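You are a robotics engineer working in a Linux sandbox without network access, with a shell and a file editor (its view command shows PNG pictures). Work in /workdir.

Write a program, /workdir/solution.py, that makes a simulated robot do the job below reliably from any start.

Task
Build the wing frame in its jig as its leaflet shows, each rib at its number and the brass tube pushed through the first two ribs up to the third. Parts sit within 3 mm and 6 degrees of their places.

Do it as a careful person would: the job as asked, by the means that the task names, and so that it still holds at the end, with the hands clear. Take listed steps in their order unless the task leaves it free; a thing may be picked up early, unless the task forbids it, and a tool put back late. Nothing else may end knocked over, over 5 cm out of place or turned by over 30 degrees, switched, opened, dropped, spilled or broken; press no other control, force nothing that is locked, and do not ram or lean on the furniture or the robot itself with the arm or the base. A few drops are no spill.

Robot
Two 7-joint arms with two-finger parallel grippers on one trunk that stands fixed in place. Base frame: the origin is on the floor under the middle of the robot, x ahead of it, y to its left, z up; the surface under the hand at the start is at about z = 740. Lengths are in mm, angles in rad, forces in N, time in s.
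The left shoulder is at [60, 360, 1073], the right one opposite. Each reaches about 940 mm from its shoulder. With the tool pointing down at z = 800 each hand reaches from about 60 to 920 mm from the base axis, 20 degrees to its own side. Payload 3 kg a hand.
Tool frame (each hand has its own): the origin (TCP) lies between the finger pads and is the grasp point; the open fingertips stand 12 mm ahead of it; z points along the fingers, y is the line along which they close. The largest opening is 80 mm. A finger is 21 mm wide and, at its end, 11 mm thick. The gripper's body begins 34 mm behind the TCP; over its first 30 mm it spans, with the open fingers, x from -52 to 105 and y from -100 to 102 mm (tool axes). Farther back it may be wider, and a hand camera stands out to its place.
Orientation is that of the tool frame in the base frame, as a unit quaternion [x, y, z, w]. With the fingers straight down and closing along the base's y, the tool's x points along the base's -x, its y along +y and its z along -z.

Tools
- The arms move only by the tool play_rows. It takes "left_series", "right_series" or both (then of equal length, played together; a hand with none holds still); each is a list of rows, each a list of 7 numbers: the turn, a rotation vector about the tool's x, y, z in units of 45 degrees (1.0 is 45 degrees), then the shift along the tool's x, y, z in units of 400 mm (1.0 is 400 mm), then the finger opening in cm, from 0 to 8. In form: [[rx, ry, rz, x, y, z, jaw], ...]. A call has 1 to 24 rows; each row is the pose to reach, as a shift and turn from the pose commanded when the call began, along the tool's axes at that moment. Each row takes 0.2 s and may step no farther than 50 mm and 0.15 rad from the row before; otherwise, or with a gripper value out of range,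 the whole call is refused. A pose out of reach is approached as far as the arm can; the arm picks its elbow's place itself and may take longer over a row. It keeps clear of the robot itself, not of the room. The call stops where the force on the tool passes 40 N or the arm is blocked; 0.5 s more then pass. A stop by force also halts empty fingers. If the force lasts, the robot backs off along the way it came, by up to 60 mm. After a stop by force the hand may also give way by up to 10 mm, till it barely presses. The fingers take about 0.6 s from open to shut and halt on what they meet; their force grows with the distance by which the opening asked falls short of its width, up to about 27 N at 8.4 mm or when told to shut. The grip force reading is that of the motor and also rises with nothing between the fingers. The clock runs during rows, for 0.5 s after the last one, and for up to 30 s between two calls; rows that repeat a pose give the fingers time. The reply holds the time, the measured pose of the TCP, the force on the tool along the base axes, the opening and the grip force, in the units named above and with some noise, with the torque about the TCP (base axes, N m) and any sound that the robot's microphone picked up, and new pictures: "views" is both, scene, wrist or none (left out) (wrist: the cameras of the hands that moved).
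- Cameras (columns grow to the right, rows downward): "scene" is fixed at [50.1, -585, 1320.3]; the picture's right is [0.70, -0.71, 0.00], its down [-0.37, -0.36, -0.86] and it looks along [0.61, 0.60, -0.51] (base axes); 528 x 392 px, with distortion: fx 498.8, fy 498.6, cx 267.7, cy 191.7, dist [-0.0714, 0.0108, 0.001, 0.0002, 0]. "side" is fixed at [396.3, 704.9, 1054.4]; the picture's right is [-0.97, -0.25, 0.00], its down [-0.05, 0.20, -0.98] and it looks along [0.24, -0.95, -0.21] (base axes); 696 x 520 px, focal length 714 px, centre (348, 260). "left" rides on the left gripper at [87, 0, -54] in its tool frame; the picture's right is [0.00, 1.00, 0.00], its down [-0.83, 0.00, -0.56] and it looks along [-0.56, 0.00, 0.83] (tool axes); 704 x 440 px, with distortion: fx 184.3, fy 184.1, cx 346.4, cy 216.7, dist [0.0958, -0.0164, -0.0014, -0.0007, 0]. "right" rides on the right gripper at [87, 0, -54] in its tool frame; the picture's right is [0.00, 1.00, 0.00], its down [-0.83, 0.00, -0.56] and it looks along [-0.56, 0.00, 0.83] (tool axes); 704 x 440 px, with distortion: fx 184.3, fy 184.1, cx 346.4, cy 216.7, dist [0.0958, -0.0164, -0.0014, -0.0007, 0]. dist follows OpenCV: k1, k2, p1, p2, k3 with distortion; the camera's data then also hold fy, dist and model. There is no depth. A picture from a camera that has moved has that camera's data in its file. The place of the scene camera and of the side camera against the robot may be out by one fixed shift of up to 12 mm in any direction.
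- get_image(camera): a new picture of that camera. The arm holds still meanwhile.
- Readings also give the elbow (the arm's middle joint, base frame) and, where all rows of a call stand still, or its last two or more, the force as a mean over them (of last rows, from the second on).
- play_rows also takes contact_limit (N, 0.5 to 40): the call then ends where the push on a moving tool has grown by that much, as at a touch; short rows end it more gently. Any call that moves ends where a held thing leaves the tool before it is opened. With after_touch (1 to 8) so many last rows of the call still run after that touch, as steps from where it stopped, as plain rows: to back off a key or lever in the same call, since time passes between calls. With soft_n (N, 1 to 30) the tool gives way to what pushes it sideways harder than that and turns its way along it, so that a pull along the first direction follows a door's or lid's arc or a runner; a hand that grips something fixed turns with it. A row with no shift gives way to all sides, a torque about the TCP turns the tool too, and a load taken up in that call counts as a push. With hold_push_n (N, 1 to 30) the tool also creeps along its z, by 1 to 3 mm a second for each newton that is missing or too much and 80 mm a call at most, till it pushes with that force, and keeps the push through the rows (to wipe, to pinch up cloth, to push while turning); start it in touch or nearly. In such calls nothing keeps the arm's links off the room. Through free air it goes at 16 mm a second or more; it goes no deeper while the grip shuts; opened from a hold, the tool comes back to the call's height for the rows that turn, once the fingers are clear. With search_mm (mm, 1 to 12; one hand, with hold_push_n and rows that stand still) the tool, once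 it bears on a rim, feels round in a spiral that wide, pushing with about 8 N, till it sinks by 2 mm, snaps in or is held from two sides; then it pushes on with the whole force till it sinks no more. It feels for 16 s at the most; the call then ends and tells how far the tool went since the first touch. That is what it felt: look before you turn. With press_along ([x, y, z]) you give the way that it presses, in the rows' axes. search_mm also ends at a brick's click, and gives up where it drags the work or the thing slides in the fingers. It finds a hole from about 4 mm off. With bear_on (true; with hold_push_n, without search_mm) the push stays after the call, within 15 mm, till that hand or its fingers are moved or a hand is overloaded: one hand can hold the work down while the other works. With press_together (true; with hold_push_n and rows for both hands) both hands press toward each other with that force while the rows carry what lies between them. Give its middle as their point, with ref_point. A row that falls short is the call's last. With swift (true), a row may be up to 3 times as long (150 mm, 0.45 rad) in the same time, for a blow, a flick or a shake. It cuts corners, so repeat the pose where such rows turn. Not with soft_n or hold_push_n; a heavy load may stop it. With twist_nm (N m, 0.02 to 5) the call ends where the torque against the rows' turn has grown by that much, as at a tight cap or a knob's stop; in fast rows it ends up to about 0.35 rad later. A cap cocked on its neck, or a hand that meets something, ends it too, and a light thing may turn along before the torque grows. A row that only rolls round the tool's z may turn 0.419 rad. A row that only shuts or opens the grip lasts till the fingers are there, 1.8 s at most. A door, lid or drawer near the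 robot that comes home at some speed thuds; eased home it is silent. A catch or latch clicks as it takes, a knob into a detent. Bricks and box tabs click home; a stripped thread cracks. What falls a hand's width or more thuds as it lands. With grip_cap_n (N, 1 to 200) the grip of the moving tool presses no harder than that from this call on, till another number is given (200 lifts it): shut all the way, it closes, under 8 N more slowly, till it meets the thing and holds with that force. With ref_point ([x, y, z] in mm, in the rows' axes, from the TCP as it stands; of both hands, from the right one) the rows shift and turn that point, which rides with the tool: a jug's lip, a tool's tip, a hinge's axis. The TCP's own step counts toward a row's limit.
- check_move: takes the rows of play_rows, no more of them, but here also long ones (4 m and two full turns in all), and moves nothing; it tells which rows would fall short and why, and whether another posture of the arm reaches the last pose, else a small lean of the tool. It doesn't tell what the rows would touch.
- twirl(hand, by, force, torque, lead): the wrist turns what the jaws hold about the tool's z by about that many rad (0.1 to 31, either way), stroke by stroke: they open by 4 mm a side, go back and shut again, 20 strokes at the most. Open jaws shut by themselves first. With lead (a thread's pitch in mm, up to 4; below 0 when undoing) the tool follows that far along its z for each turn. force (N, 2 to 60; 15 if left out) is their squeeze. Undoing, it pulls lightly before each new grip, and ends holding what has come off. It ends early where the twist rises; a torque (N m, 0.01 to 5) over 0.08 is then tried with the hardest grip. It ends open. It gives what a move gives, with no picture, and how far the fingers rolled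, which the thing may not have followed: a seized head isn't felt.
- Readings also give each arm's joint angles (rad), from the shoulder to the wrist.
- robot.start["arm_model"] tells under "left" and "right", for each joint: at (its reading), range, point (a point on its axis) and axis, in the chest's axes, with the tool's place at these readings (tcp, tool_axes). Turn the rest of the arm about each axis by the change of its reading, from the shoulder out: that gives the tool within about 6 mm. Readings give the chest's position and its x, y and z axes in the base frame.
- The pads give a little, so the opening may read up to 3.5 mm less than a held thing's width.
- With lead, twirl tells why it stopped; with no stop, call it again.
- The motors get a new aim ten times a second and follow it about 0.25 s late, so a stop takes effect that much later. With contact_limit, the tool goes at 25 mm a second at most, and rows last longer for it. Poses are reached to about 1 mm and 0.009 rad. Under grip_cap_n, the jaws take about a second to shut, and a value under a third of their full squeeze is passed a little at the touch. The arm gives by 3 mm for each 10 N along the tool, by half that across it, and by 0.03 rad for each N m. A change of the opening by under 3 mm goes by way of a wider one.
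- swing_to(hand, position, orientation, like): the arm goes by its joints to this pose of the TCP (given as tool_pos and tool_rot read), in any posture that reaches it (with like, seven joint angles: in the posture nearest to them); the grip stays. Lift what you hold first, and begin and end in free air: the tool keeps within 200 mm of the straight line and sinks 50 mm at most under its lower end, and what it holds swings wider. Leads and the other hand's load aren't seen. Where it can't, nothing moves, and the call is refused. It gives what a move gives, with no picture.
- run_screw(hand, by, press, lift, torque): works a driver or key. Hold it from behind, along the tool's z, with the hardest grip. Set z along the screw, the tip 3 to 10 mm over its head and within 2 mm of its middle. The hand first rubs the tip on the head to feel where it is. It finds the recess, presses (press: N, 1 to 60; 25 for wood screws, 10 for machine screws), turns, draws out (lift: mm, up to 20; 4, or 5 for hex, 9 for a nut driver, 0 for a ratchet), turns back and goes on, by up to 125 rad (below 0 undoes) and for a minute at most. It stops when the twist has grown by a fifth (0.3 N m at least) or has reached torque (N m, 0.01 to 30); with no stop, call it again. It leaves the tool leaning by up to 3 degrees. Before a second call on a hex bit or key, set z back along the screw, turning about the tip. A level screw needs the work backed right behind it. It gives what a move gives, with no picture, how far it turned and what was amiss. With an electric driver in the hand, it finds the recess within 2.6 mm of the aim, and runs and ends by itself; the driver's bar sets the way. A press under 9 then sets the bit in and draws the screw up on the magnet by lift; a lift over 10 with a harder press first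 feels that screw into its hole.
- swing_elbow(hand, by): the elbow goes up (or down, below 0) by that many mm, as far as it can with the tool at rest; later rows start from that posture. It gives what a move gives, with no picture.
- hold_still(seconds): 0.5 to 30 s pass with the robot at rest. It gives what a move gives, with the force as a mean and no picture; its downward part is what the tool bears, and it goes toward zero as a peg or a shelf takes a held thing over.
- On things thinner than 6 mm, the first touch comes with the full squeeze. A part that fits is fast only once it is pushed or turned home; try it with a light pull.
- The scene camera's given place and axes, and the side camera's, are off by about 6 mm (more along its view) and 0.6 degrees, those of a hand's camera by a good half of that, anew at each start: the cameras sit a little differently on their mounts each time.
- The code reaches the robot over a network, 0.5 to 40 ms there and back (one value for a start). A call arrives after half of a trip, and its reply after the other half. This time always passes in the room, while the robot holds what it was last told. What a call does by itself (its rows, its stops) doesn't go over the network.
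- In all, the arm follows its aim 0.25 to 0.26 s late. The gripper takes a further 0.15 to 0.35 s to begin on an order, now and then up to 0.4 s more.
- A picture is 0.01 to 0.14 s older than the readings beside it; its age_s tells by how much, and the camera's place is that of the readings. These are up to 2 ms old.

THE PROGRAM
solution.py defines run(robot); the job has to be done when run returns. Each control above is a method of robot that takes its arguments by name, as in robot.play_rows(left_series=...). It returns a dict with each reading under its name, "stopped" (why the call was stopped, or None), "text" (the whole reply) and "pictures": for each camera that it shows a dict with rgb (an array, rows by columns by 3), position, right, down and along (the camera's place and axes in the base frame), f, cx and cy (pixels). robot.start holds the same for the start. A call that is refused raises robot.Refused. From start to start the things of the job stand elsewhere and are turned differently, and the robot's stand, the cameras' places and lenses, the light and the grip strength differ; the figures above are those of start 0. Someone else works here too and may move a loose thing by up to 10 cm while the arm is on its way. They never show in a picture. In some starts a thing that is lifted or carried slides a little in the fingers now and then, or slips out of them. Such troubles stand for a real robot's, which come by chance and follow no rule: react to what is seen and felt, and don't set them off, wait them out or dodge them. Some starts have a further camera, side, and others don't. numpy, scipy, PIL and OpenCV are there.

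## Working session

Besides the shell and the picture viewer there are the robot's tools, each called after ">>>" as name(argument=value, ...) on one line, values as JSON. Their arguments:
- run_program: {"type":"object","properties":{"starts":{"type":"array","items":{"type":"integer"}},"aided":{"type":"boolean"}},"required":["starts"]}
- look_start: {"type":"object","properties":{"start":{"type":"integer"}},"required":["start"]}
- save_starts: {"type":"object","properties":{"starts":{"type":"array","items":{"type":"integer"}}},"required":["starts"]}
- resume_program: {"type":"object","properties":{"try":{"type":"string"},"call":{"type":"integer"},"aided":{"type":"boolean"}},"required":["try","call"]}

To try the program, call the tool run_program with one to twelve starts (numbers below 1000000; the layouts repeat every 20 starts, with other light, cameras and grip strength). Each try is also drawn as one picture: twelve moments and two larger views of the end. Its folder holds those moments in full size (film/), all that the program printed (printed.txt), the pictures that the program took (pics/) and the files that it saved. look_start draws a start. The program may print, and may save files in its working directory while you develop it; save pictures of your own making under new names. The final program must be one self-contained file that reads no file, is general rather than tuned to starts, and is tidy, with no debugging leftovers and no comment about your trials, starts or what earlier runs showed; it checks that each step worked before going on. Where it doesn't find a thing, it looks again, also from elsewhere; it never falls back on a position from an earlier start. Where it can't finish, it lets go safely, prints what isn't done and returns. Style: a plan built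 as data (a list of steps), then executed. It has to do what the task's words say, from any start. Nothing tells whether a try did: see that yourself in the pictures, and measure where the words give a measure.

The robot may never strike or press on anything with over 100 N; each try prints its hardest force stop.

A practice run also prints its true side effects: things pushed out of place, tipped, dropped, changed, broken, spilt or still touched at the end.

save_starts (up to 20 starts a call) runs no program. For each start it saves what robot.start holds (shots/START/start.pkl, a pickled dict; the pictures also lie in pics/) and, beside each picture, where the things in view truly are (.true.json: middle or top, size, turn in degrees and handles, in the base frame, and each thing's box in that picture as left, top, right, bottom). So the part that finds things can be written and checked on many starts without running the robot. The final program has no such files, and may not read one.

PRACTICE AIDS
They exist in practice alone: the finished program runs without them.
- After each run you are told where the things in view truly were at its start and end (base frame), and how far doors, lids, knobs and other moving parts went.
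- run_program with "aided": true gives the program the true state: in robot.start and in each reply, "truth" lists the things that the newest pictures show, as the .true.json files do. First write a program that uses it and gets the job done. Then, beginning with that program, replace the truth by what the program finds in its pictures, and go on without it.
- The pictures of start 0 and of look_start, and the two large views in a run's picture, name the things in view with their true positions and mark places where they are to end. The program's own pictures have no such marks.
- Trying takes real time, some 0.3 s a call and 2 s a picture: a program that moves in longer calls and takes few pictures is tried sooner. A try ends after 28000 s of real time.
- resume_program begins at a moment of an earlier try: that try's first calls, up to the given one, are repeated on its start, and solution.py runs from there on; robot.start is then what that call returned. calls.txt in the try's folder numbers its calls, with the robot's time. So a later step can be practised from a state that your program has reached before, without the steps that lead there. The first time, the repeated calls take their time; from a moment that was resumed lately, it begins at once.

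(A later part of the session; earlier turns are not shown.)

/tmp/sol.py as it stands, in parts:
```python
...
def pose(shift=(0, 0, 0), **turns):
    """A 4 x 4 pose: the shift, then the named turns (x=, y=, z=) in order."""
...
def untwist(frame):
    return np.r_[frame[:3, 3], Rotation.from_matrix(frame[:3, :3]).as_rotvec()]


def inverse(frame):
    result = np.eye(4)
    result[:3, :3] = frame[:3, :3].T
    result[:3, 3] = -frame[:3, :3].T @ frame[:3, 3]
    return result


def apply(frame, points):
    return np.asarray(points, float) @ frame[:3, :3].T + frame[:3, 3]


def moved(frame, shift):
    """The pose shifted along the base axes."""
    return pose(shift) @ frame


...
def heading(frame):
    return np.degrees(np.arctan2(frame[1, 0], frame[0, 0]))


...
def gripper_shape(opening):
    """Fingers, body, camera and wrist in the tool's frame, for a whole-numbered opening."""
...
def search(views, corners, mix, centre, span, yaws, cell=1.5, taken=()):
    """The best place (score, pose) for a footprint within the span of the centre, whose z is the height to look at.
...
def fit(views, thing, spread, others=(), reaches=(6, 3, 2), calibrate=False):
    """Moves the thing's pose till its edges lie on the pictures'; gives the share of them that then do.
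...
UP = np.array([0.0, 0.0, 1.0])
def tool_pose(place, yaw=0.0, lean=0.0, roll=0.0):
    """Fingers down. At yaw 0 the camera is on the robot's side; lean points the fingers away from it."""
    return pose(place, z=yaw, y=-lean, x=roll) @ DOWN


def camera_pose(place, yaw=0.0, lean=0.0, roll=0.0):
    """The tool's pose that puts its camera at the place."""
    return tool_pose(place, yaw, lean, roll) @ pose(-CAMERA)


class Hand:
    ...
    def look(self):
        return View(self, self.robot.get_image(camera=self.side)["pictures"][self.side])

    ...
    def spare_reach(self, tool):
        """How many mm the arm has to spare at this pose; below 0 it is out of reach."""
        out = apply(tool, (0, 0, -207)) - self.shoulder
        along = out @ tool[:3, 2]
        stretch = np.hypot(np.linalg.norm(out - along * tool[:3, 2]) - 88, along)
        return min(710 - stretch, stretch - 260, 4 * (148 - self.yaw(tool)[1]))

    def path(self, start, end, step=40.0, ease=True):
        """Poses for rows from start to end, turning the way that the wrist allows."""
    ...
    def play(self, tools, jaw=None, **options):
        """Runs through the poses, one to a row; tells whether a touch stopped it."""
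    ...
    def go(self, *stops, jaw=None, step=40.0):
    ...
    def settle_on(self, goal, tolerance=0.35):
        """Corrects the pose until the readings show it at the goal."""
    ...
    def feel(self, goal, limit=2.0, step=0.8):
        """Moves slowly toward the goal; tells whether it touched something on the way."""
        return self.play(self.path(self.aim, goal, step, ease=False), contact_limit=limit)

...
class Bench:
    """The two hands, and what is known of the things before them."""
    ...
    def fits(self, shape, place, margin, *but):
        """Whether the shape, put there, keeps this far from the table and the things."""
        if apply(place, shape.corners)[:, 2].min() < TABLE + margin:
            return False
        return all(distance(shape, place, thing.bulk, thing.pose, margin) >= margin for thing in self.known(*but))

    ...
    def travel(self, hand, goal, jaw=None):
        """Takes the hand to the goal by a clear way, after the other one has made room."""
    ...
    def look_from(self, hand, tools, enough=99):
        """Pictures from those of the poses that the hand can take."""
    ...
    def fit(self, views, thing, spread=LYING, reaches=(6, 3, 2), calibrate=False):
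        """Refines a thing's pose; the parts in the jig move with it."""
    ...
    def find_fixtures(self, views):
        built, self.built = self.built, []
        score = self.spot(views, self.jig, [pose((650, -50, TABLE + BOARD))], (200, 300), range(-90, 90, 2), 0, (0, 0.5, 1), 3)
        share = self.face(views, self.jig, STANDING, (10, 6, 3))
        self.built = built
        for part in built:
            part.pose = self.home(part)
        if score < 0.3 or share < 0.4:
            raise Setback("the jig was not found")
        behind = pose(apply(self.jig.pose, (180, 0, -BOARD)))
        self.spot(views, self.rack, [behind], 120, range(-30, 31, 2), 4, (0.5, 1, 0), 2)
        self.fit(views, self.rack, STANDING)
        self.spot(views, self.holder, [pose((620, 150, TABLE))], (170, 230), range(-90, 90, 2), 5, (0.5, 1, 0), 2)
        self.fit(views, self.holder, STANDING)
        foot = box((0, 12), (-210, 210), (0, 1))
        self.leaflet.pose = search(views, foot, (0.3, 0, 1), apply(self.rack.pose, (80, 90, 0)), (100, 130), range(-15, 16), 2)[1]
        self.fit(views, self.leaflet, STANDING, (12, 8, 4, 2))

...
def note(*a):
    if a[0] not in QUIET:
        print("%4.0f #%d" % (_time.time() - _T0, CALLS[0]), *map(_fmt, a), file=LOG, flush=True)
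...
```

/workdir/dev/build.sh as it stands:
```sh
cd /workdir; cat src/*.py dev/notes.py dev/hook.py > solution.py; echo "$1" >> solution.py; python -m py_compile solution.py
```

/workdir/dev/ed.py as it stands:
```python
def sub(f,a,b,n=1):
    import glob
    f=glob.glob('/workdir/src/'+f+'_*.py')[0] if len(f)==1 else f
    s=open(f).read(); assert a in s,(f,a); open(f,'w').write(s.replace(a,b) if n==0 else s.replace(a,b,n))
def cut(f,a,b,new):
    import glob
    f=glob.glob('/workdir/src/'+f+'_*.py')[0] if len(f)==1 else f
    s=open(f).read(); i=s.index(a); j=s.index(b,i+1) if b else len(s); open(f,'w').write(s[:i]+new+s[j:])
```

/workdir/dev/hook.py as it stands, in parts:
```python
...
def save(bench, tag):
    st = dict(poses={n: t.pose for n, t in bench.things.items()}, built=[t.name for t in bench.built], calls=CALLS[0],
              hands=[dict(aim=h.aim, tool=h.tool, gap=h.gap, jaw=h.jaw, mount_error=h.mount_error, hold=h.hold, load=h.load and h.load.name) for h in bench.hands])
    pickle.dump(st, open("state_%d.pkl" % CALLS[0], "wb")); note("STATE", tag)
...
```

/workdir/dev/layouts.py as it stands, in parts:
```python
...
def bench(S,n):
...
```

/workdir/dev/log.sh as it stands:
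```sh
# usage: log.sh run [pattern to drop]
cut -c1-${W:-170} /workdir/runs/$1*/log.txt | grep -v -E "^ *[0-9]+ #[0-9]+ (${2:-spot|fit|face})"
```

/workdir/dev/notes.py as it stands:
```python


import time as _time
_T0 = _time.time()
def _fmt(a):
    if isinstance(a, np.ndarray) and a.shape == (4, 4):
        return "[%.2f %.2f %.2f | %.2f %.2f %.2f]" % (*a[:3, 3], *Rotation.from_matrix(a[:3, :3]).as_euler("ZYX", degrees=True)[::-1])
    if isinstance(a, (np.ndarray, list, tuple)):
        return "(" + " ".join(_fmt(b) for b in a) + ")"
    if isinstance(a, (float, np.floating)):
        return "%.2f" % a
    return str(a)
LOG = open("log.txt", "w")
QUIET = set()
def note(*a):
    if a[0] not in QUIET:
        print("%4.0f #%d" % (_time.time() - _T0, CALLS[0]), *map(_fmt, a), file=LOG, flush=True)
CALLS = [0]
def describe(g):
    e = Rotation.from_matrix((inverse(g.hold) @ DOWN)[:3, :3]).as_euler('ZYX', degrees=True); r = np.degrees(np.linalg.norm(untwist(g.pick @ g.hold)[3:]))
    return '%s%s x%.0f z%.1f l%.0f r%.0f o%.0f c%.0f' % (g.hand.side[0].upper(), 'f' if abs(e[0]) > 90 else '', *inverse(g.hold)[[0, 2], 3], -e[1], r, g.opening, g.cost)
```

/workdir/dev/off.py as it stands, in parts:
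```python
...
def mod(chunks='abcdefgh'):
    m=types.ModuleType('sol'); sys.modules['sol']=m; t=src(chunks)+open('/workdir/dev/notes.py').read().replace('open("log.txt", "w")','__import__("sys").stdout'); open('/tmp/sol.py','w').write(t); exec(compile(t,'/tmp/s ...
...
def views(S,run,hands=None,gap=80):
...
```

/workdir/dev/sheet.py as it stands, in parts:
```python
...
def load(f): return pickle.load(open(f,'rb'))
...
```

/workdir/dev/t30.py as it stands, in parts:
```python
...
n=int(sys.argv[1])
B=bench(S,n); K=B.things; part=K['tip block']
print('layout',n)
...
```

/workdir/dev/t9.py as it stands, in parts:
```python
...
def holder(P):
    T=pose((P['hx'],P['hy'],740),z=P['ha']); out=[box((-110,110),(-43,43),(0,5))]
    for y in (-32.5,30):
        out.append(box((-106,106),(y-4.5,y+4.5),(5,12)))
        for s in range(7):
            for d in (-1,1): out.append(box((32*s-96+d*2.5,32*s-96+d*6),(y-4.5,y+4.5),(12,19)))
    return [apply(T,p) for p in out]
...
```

```bash
cd /workdir/dev; cat t22.py; python - <<'E'
from ed import *
sub('e','''        if score < 0.3 or share < 0.4:''','''        if score < 0.3 or (self.calibrated and share < 0.4):''')
E
cat > t31.py <<'E'
from off import *
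from scipy.optimize import linear_sum_assignment as lsa
from layouts import Rb
S=mod('abcde'); S.QUIET|={'fit','spot','face'}
for run in sys.argv[1:]:
    f=sorted(glob.glob(f'/workdir/runs/{run}/state_*.pkl'),key=lambda s:int(s.split('_')[-1][:-4]))[0]
    st=pickle.load(open(f,'rb')); B=S.Bench(Rb)
    for n,p in st['poses'].items(): B.things[n].pose=p
    for h,d in zip(B.hands,st['hands']): h.mount_error=d['mount_error']
    V=views(S,f'/workdir/runs/{run}',{h.side:h for h in B.hands})[:6]
    ribs=[B.things[f'rib {k}'] for k in range(1,8)]; t0=time.time()
    for flip in (0,180):
        M=np.array([[S.search(V,r.shape.corners,(1,0,0),S.apply(B.holder.pose@S.pose(z=flip),(x,-15.5,16)),3,[S.heading(B.holder.pose)+90+flip])[0] for x in S.SLOTS] for r in ribs])
        a,b=lsa(-M); best=M[a,b].sum()
        sec=max(best-M[i,b[i]]-M[j,b[j]]+M[i,b[j]]+M[j,b[i]] for i in range(7) for j in range(i))
        print(run,flip,np.argsort(b)+1,'%.2f margin %.2f'%(best,best-sec),M[a,b],'%.1fs'%(time.time()-t0))
E
python t31.py 022_start3 022_start4 022_start5 022_start7 013_start2
```

```text
from off import *
S=mod('abcde'); pose=S.pose
st=pickle.load(open('/workdir/runs/019_start2/state_208.pkl','rb'))
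hands={s:types.SimpleNamespace(side=s,gap=80,tool=None,mount_error=h['mount_error']) for s,h in zip(('right','left'),st['hands'])}
V=views(S,'/workdir/runs/019_start2',hands)
K=S.kit()
for n,p in st['poses'].items(): K[n].pose=p
K['trailing edge'].pose=pose((734.92,-220.28,758.2),z=89.35)
K['stick holder'].pose=pose((724.6,-220.4,740))
grid([overlay(S,v,[K['stick holder']],list(K.values()),sc=2)[:640,300:1100] for v in V[-4:]],2)
022_start3 0 [5 3 7 1 4 6 2] 6.23 margin 0.43 [0.91 0.91 0.84 0.94 0.81 0.93 0.89] 1.5s
022_start3 180 [6 4 7 5 3 2 1] 3.49 margin 0.01 [0.45 0.24 0.52 0.56 0.54 0.57 0.61] 2.9s
022_start4 0 [5 3 7 1 4 6 2] 5.59 margin 0.08 [0.69 0.73 0.81 0.87 0.76 0.91 0.82] 1.4s
022_start4 180 [6 3 2 5 4 7 1] 3.18 margin 0.00 [0.41 0.21 0.54 0.47 0.46 0.62 0.46] 2.7s
022_start5 0 [5 3 7 1 4 6 2] 6.12 margin 0.51 [0.86 0.91 0.82 0.92 0.81 0.94 0.86] 1.6s
022_start5 180 [6 3 7 5 4 2 1] 3.39 margin 0.01 [0.46 0.15 0.56 0.5  0.51 0.6  0.61] 2.9s
022_start7 0 [5 3 7 1 4 6 2] 5.95 margin 0.50 [0.86 0.93 0.81 0.88 0.75 0.9  0.83] 1.4s
022_start7 180 [6 3 2 5 4 7 1] 3.24 margin 0.01 [0.39 0.24 0.56 0.49 0.47 0.59 0.5 ] 2.8sTraceback (most recent call last):
  File "/workdir/dev/t31.py", line 6, in <module>
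    f=sorted(glob.glob(f'/workdir/runs/{run}/state_*.pkl'),key=lambda s:int(s.split('_')[-1][:-4]))[0]
      ~~~~~~~~~~~~~~~~~~~~~~~~~~~~~~~~~~~~~~~~~~~~~~~~~~~~~~~~~~~~~~~~~~~~~~~~~~~~~~~~~~~~~~~~~~~~~^^^
IndexError: list index out of range
```

```bash
cd /workdir; cat > /tmp/exp.py <<'E'
def main(bench):
    part = bench.things["tip block"]; hand = bench.hands[0]; robot = hand.robot
    bench.travel(hand, tool_pose((700, -100, 900), 200, -20), 0)
    for lean in (0, 30):
        for d in (-4, 0, 4, 8, 12):
            r = 700
            while hand.spare_reach(tool_pose((60 + r * .92, -360 + r * .39, 765), 203, -lean)) > -d: r += .5
            goal = tool_pose((60 + r * .92, -360 + r * .39, 765), 203, -lean); s = untwist(inverse(hand.aim) @ goal)
            rep = robot.check_move(right_series=[[*map(float, s[3:] / (np.pi / 4)), *map(float, s[:3] / 400), 0]])
            note("reach", lean, d, r, rep["text"][:200].replace("\n", " "))
    views = bench.look_from(hand, [camera_pose((790, y, 900), 20, 10) for y in (-60, 0, -120)] + [camera_pose((700, y, 900), 20, 10) for y in (-60, 0)], 3)
    bench.fit(views, part); save(bench, "drag")
    top = apply(part.pose, (-8, -2, 19)); out = top - hand.shoulder; radial = np.degrees(np.arctan2(out[1], out[0]))
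    for lean in range(20, 50, 3):
        tool = tool_pose(top, radial + 180, -lean) @ pose((10.9, 0, -12))
        if hand.spare_reach(tool) > 4: break
    note("lean", lean, tool, [bench.fits(gripper_shape(0), moved(tool, np.array((-40, -25, 0)) * s), 1.5, part) for s in (0, .5, 1)])
    bench.travel(hand, moved(tool, (0, 0, 30)), 0); hand.settle_on(moved(tool, (0, 0, 6)))
    note("touch", hand.feel(moved(tool, (0, 0, -3)), 1.5, 0.8), (hand.tool - tool)[:3, 3], hand.force)
    for k in range(3):
        goal = moved(hand.aim, (-13, -8, 0))
        hand.play(hand.path(hand.aim, goal, 1.5, False), hold_push_n=3, press_along=[*map(float, -UP @ hand.aim[:3, :3])])
        hand.aim = moved(hand.aim, (0, 0, (hand.tool - hand.aim)[2, 3]))
        note("dragged", (hand.tool - tool)[:3, 3], hand.force); hand.look()
    hand.go(hand.aim @ pose((0, 0, -40))); hand.look()
E
sh dev/build.sh "$(cat /tmp/exp.py)"
```

```text
(no output)
```

>>> run_program(starts=[16], aided=true)

```text
start 16: the program ran to its end; ended at 181 s after 86 calls; force stops 0; side effects: none; picture: runs/024_start16/film.png
truly, at the start (base frame, mm): wing jig middle [639.0, -220.0, 763.0], turned -90.0 degrees; first rib middle [675.0, 54.0, 762.0], turned -1.0 degrees; second rib middle [771.0, 51.0, 762.0], turned -1.0 degrees; third rib middle [611.0, 51.0, 762.0], turned -1.0 degrees; fourth rib middle [707.0, 47.0, 762.0], turned -1.0 degrees; fifth rib middle [579.0, 47.0, 762.0], turned -1.0 degrees; sixth rib middle [739.0, 43.0, 762.0], turned -1.0 degrees; seventh rib middle [643.0, 42.0, 762.0], turned -1.0 degrees; spruce spar middle [800.0, -220.0, 761.0], turned -90.0 degrees; spruce spar middle [823.0, -220.0, 761.0], turned -90.0 degrees; balsa leading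 edge middle [846.0, -220.0, 763.0], turned -90.0 degrees; balsa trailing edge middle [873.0, -220.0, 761.0], turned -90.0 degrees; brass joiner tube middle [755.0, -282.0, 744.0], turned 86.0 degrees; balsa tip block middle [842.0, 1.0, 750.0], turned -10.0 degrees; rib holder middle [675.0, 39.0, 749.0], turned -1.0 degrees; blue spares carton middle [610.0, 318.0, 748.0], turned -84.0 degrees
truly, at the end (base frame, mm): wing jig middle [639.0, -220.0, 763.0], turned -90.0 degrees; first rib middle [675.0, 54.0, 762.0], turned -1.0 degrees; second rib middle [771.0, 51.0, 762.0], turned -1.0 degrees; third rib middle [611.0, 51.0, 762.0], turned -1.0 degrees; fourth rib middle [707.0, 47.0, 762.0], turned -1.0 degrees; fifth rib middle [579.0, 47.0, 762.0], turned -1.0 degrees; sixth rib middle [739.0, 43.0, 762.0], turned -1.0 degrees; seventh rib middle [643.0, 42.0, 762.0], turned -1.0 degrees; spruce spar middle [800.0, -220.0, 761.0], turned -90.0 degrees; spruce spar middle [823.0, -220.0, 761.0], turned -90.0 degrees; balsa leading edge middle [846.0, -220.0, 763.0], turned -90.0 degrees; balsa trailing edge middle [873.0, -220.0, 761.0], turned -90.0 degrees; brass joiner tube middle [755.0, -282.0, 744.0], turned 86.0 degrees; balsa tip block middle [806.0, -23.0, 750.0], turned -11.0 degrees; brown mailer right front ear middle [396.0, 430.0, 741.0], turned to -0.0 degrees (shut 90.0, open 0.0); brown mailer right outer wall middle [475.0, 420.0, 741.0], turned to -0.0 degrees (shut 90.0, open 0.0)
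truly, parts that move: brown mailer right front ear turns from 90 (shut) to 0 (open) degrees: -0 at the start, -0 to -0 on the way, -0 at the end; brown mailer right outer wall turns from 90 (shut) to 0 (open) degrees: -0 at the start, -0 to -0 on the way, -0 at the end
```

```bash
cd /workdir; W=260 sh dev/log.sh 024 'xxx' | tail -52; ls runs/024_start16/pics | tail -8
```

```text
  67 #41 fit stick holder 6 0.47 [824.57 -219.87 740.00 | 0.00 0.00 0.10] moved [-2.45 -0.10 0.00 | 0.00 0.00 0.10]
  68 #41 spot rib holder 0.59 [674.00 38.00 740.00 | 0.00 0.00 0.00]
  68 #41 fit rib holder 6 0.63 [674.87 38.58 740.00 | 0.00 -0.00 -0.61] moved [0.87 0.58 -0.00 | 0.00 -0.00 -0.61]
  69 #41 fit leaflet 6 0.72 [886.70 -129.31 740.00 | -0.00 -0.00 -0.31] moved [-9.67 2.59 0.00 | -0.00 -0.00 -1.31]
  69 #41 spot trailing edge 0.94 [872.57 -219.79 758.00 | 0.00 0.00 90.10]
  69 #41 fit trailing edge 6 0.98 [872.99 -220.20 758.13 | -0.00 0.00 90.04] moved [-0.41 -0.41 0.13 | -0.00 0.00 -0.06]
  69 #41 spot leading edge 0.82 [845.57 -219.84 758.00 | 0.00 0.00 90.10]
  69 #41 fit leading edge 6 0.98 [846.33 -220.25 758.07 | 0.00 -0.00 90.05] moved [-0.42 -0.76 0.07 | 0.00 -0.00 -0.05]
  69 #41 spot lower spar 0.92 [824.07 -219.88 758.00 | 0.00 0.00 89.60]
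  70 #41 fit lower spar 6 0.98 [823.80 -220.18 757.96 | 0.00 -0.00 90.03] moved [-0.30 0.27 -0.04 | 0.00 -0.00 0.44]
  70 #41 spot upper spar 0.93 [801.07 -219.92 758.00 | 0.00 0.00 90.10]
  70 #41 fit upper spar 6 0.98 [800.78 -220.29 757.97 | 0.00 -0.00 90.05] moved [-0.37 0.30 -0.03 | 0.00 -0.00 -0.04]
  70 #41 spot rib 1 0.91 [674.71 23.08 752.00 | 0.00 0.00 89.39]
  70 #41 fit rib 1 6 0.96 [674.24 23.43 751.95 | -0.00 0.00 89.36] moved [0.34 0.47 -0.05 | -0.00 0.00 -0.03]
  70 #41 spot rib 2 0.85 [770.70 22.06 752.00 | 0.00 0.00 89.39]
  71 #41 fit rib 2 6 0.95 [770.94 22.17 751.98 | 0.00 0.00 89.48] moved [0.11 -0.24 -0.02 | 0.00 0.00 0.09]
  71 #41 spot rib 3 0.83 [609.21 23.76 752.00 | 0.00 0.00 89.39]
  71 #41 fit rib 3 6 0.79 [609.47 24.14 752.18 | 0.00 -0.00 89.24] moved [0.38 -0.26 0.18 | 0.00 -0.00 -0.15]
  71 #41 spot rib 4 0.92 [706.71 22.74 752.00 | 0.00 0.00 89.39]
  71 #41 fit rib 4 6 0.95 [706.97 22.93 751.92 | 0.00 -0.00 89.61] moved [0.20 -0.26 -0.08 | 0.00 -0.00 0.22]
  72 #41 spot rib 5 0.77 [577.21 24.10 752.00 | 0.00 0.00 89.39]
  72 #41 fit rib 5 6 0.76 [577.98 24.44 752.00 | -0.00 0.00 89.47] moved [0.35 -0.76 0.00 | -0.00 0.00 0.08]
  72 #41 spot rib 6 0.88 [738.71 22.40 752.00 | 0.00 0.00 89.39]
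  72 #41 fit rib 6 6 0.95 [739.06 22.55 752.06 | 0.00 -0.00 89.65] moved [0.16 -0.35 0.06 | 0.00 -0.00 0.26]
  72 #41 spot rib 7 0.90 [641.21 23.42 752.00 | 0.00 0.00 89.39]
  73 #41 fit rib 7 6 0.91 [641.86 23.96 752.02 | -0.00 0.00 89.35] moved [0.55 -0.64 0.02 | -0.00 0.00 -0.04]
  73 #41 spot tip block 0.87 [842.00 -0.50 740.00 | 0.00 0.00 80.00]
  73 #41 face tip block (0.96 0.43) [842.06 0.54 740.10 | 0.00 0.00 79.86]
  74 #41 spot tube 0.92 [755.57 -282.96 744.00 | 0.00 0.00 87.10]
  74 #41 fit tube 6 0.98 [755.82 -282.77 744.01 | 0.01 -2.75 86.73] moved [0.19 -0.24 0.01 | 0.01 -2.75 -0.37]
  74 #41 fit stick holder 6 0.86 [824.55 -219.88 740.00 | 0.00 0.00 0.08] moved [-0.02 -0.01 0.00 | 0.00 0.00 -0.01]
  75 #41 fit rib holder 6 0.81 [674.72 38.55 740.00 | 0.00 0.00 -0.63] moved [-0.16 -0.03 -0.00 | 0.00 0.00 -0.02]
  86 #46 reach 0 -4 787.50 every row is in reach
  86 #47 reach 0 0 791.50 every row is in reach
  86 #48 reach 0 4 795.50 every row is in reach
  86 #49 reach 0 8 799.50 every row is in reach
  87 #50 reach 0 12 804.00 right hand would fall short: row 1 (row 1: the arm is stretched; short by 4.0 mm and 0.0 rad; no clear posture reaches the last pose from here; it does with the tool turned by [0.489, -0.192, 0.0] rad
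  87 #51 reach 30 -4 865.00 every row is in reach
  87 #52 reach 30 0 869.50 every row is in reach
  87 #53 reach 30 4 873.50 every row is in reach
  88 #54 reach 30 8 877.50 every row is in reach
  88 #55 reach 30 12 881.50 right hand would fall short: row 1 (row 1: the arm is stretched; short by 3.0 mm and 0.0 rad; no clear posture reaches the last pose from here)
  96 #60 fit tip block 2 0.98 [841.95 0.15 740.10 | 0.00 0.00 79.68] moved [-0.40 0.04 0.00 | -0.00 -0.00 -0.18]
  96 #60 STATE drag
  96 #60 lean 29 [845.87 -6.55 774.88 | 180.00 -29.00 24.22] (True True True)
 110 #72 touch True (1.13 0.85 -1.88) (-0.30 -1.40 0.50)
 112 #73 dragged (-12.17 -6.75 -1.78) (0.90 0.00 2.80)
 113 #74 T-moved tip block (842.00 1.00 750.00 -10.00 0.00) (830.00 -7.00 750.00 -11.00 0.00)
 115 #75 dragged (-25.17 -14.95 -1.58) (0.80 1.30 2.40)
 116 #76 T-moved tip block (830.00 -7.00 750.00 -11.00 0.00) (819.00 -15.00 750.00 -11.00 0.00)
 119 #77 dragged (-38.67 -22.75 -1.48) (1.20 1.10 3.60)
 120 #78 T-moved tip block (819.00 -15.00 750.00 -11.00 0.00) (807.00 -22.00 750.00 -11.00 0.00)
093_right.json
093_right.png
095_right.json
095_right.png
098_right.json
098_right.png
100_right.json
100_right.png
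```

```bash
cd /workdir; for r in 022_start3 022_start7; do echo $r; W=150 sh dev/log.sh $r 'spot|fit|face|press|route|above|STATE' | sed -n '/gripped upper spar/,$p' | cut -c6- ; done
```

```text
022_start3
#656 gripped upper spar 7.20 (0.25 0.77 -0.43) (0.20 0.13 0.20)
#660 T-held upper spar (1.41 0.51 -0.06) (-90.00 2.00)
#660 HOLD upper spar 0.84 [0.17 0.75 -1.15 | -0.06 -0.24 0.03] 7.20
#669 poke 0 0 [0.00 0.26 6.90 | -0.14 -0.16 0.08] (0.70 0.28 4.56)
#678 poke 1 0 [0.89 -0.83 4.54 | 0.18 -0.65 0.18] (-0.39 0.97 4.13)
#688 poke -1 0 [-1.62 0.11 0.62 | 0.04 0.00 -0.23] (0.24 0.30 4.01)
#692 T-moved upper spar (605.00 -102.00 815.00 -90.00 2.00) (605.00 -103.00 784.00 -90.00 0.00)
#694 PLACED upper spar 0.90 [0.22 0.55 -0.03 | -0.10 -0.10 -0.22]
#706 gripped tube 6.80 (-0.02 0.15 -0.15) (0.10 -0.09 -0.17)
#710 T-held tube (-0.42 0.15 0.07) (-90.00 0.00)
#710 HOLD tube 0.89 [0.56 0.25 -0.58 | 0.00 -0.31 -0.13] 6.80
#718 before 88.00 [90.98 0.54 -0.24 | 0.11 -0.14 -0.19] (-0.60 0.40 0.20)
#721 fed False [45.28 -0.66 0.38 | 0.02 -0.22 -0.11] (0.60 0.70 -0.70)
#728 before 44.00 [46.89 0.06 0.66 | -0.06 -0.31 0.14] (0.60 0.10 0.20)
#729 fed False [42.29 -0.04 0.16 | -0.06 -0.31 0.14] (-0.40 0.10 -0.10)
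#742 pushed False [-2.35 -0.10 -0.30 | 0.30 -0.06 0.35] (0.20 -0.50 -1.20)
#743 pushed False [0.35 -0.80 -0.60 | 0.30 -0.06 0.35] (-0.10 -0.40 0.10)
#746 T-moved tube (627.00 99.00 805.00 -90.00 0.00) (627.00 5.00 775.00 -90.00 0.00)
#748 PLACED tube 0.79 [2.74 -0.13 -0.58 | -0.62 0.20 -0.64]
#766 FINAL tip block 0.87 [-0.47 0.16 -0.32 | -0.26 -0.01 0.23]
#766 FINAL lower spar 0.93 [-0.34 0.38 -0.37 | 8.80 0.08 0.01]
#766 FINAL leading edge 0.97 [0.55 0.48 0.14 | 1.34 -0.00 0.06]
#766 FINAL trailing edge 0.93 [0.22 0.15 0.62 | -0.62 -0.21 0.09]
#766 FINAL rib 1 0.90 [-0.16 -0.45 0.61 | 1.70 -0.06 -0.09]
#766 FINAL rib 2 0.95 [-0.79 -0.05 0.16 | -0.58 -0.15 -0.67]
#766 FINAL rib 3 0.91 [-0.95 -0.08 0.14 | -0.55 -0.17 -0.15]
#766 FINAL rib 4 0.94 [-1.13 0.10 -0.06 | -0.37 -0.16 -0.12]
#766 FINAL rib 5 0.94 [-0.98 0.11 -0.11 | 0.57 -0.09 -0.11]
#766 FINAL rib 6 0.95 [-1.16 -0.03 -0.28 | -0.04 -0.33 -0.08]
#766 FINAL rib 7 0.93 [-1.26 -0.19 -0.30 | 0.29 -0.08 0.31]
#766 FINAL upper spar 0.96 [-0.13 0.51 0.23 | 3.14 0.03 -0.10]
#766 FINAL tube 0.95 [0.67 -0.33 -1.04 | 0.94 -0.31 -0.38]
022_start7
#677 gripped upper spar 6.90 (-0.02 0.08 0.32) (-0.04 -0.01 -0.09)
#681 T-held upper spar (1.01 -0.27 -0.71) (-90.00 0.00)
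#681 HOLD upper spar 0.89 [0.02 0.17 -0.61 | -0.01 -0.19 -0.15] 6.90
#692 poke 0 0 [0.48 0.09 4.39 | -0.30 -0.57 -0.40] (-0.30 -0.05 4.60)
#698 poke 1 0 [1.54 -0.11 4.51 | -0.06 -0.33 -0.00] (-0.07 -0.16 3.90)
#707 poke -1 0 [-0.10 0.14 1.11 | 0.26 0.48 -0.00] (-0.01 1.10 3.81)
#711 T-moved upper spar (556.00 -153.00 815.00 -90.00 0.00) (555.00 -152.00 784.00 -90.00 0.00)
#713 PLACED upper spar 0.92 [0.84 0.17 -0.11 | 0.04 -0.05 -0.10]
#731 gripped tube 6.80 (0.50 0.31 -0.51) (-0.05 -0.01 -0.24)
#735 T-held tube (0.90 -0.19 -1.16) (-90.00 4.00)
#735 HOLD tube 0.92 [1.04 0.03 -1.53 | -0.00 -0.44 0.02] 6.80
#743 before 88.00 [90.89 0.11 -0.04 | 0.20 -0.09 -0.37] (-0.30 -0.10 0.20)
#745 fed True [58.19 0.28 0.35 | 0.20 -0.09 0.12] (0.20 -0.90 0.20)
#752 before 88.00 [90.58 1.20 0.34 | 0.28 0.15 0.28] (-0.20 0.50 0.20)
#753 fed True [82.38 0.91 0.09 | 0.28 0.31 0.28] (0.90 -0.40 0.20)
#760 before 88.00 [90.89 -1.14 0.01 | 0.20 -0.26 -0.20] (-0.50 -0.20 -0.70)
#761 fed True [87.19 -1.59 0.09 | 0.28 -0.01 -0.04] (0.40 0.50 0.00)
#766 before 88.00 [90.79 -0.19 0.56 | 0.20 -0.09 -0.04] (-0.90 0.30 0.10)
#769 fed False [46.88 -0.66 0.91 | 0.20 0.39 -0.04] (-0.30 0.10 -0.30)
#776 before 44.00 [47.68 -0.67 0.40 | 0.04 0.07 -0.04] (0.10 -0.40 -0.20)
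#777 fed False [41.49 0.03 0.67 | -0.05 -0.01 -0.04] (0.40 -0.30 0.70)
#790 pushed False [-4.08 -0.28 0.03 | 0.05 -0.01 0.04] (-0.60 0.10 0.30)
#791 pushed False [-1.08 1.02 0.33 | 0.05 -0.01 0.04] (0.10 -0.50 0.90)
#794 T-moved tube (577.00 50.00 804.00 -90.00 4.00) (577.00 -45.00 775.00 -90.00 0.00)
#796 PLACED tube 0.87 [1.84 -0.31 -0.77 | -1.01 0.15 0.17]
#814 FINAL tip block 0.89 [0.23 -0.21 -0.06 | 0.56 -0.23 0.26]
#814 FINAL lower spar 0.93 [-1.78 0.02 -0.37 | 5.49 0.03 -0.17]
#814 FINAL leading edge 0.99 [-0.38 0.47 0.10 | 1.23 -0.04 0.04]
#814 FINAL trailing edge 0.95 [0.45 -0.37 0.28 | -0.92 -0.14 0.03]
#814 FINAL rib 1 0.89 [0.05 -0.50 0.63 | 1.84 -0.02 -0.00]
#814 FINAL rib 2 0.96 [-0.29 -0.26 0.44 | -0.70 -0.03 -0.50]
#814 FINAL rib 3 0.97 [-0.22 -0.05 0.31 | 0.09 -0.00 -0.07]
#814 FINAL rib 4 0.95 [-0.43 -0.15 0.15 | -0.49 -0.11 0.05]
#814 FINAL rib 5 0.96 [-0.52 0.02 0.03 | 0.10 -0.07 0.04]
#814 FINAL rib 6 0.96 [-0.65 -0.29 0.02 | -0.07 -0.34 -0.06]
#814 FINAL rib 7 0.94 [-1.01 0.09 0.03 | 0.23 -0.21 -0.10]
#814 FINAL upper spar 0.97 [0.27 0.07 0.17 | 2.22 -0.02 -0.20]
#814 FINAL tube 0.96 [1.15 -0.59 -1.07 | 0.76 -0.03 0.22]
```

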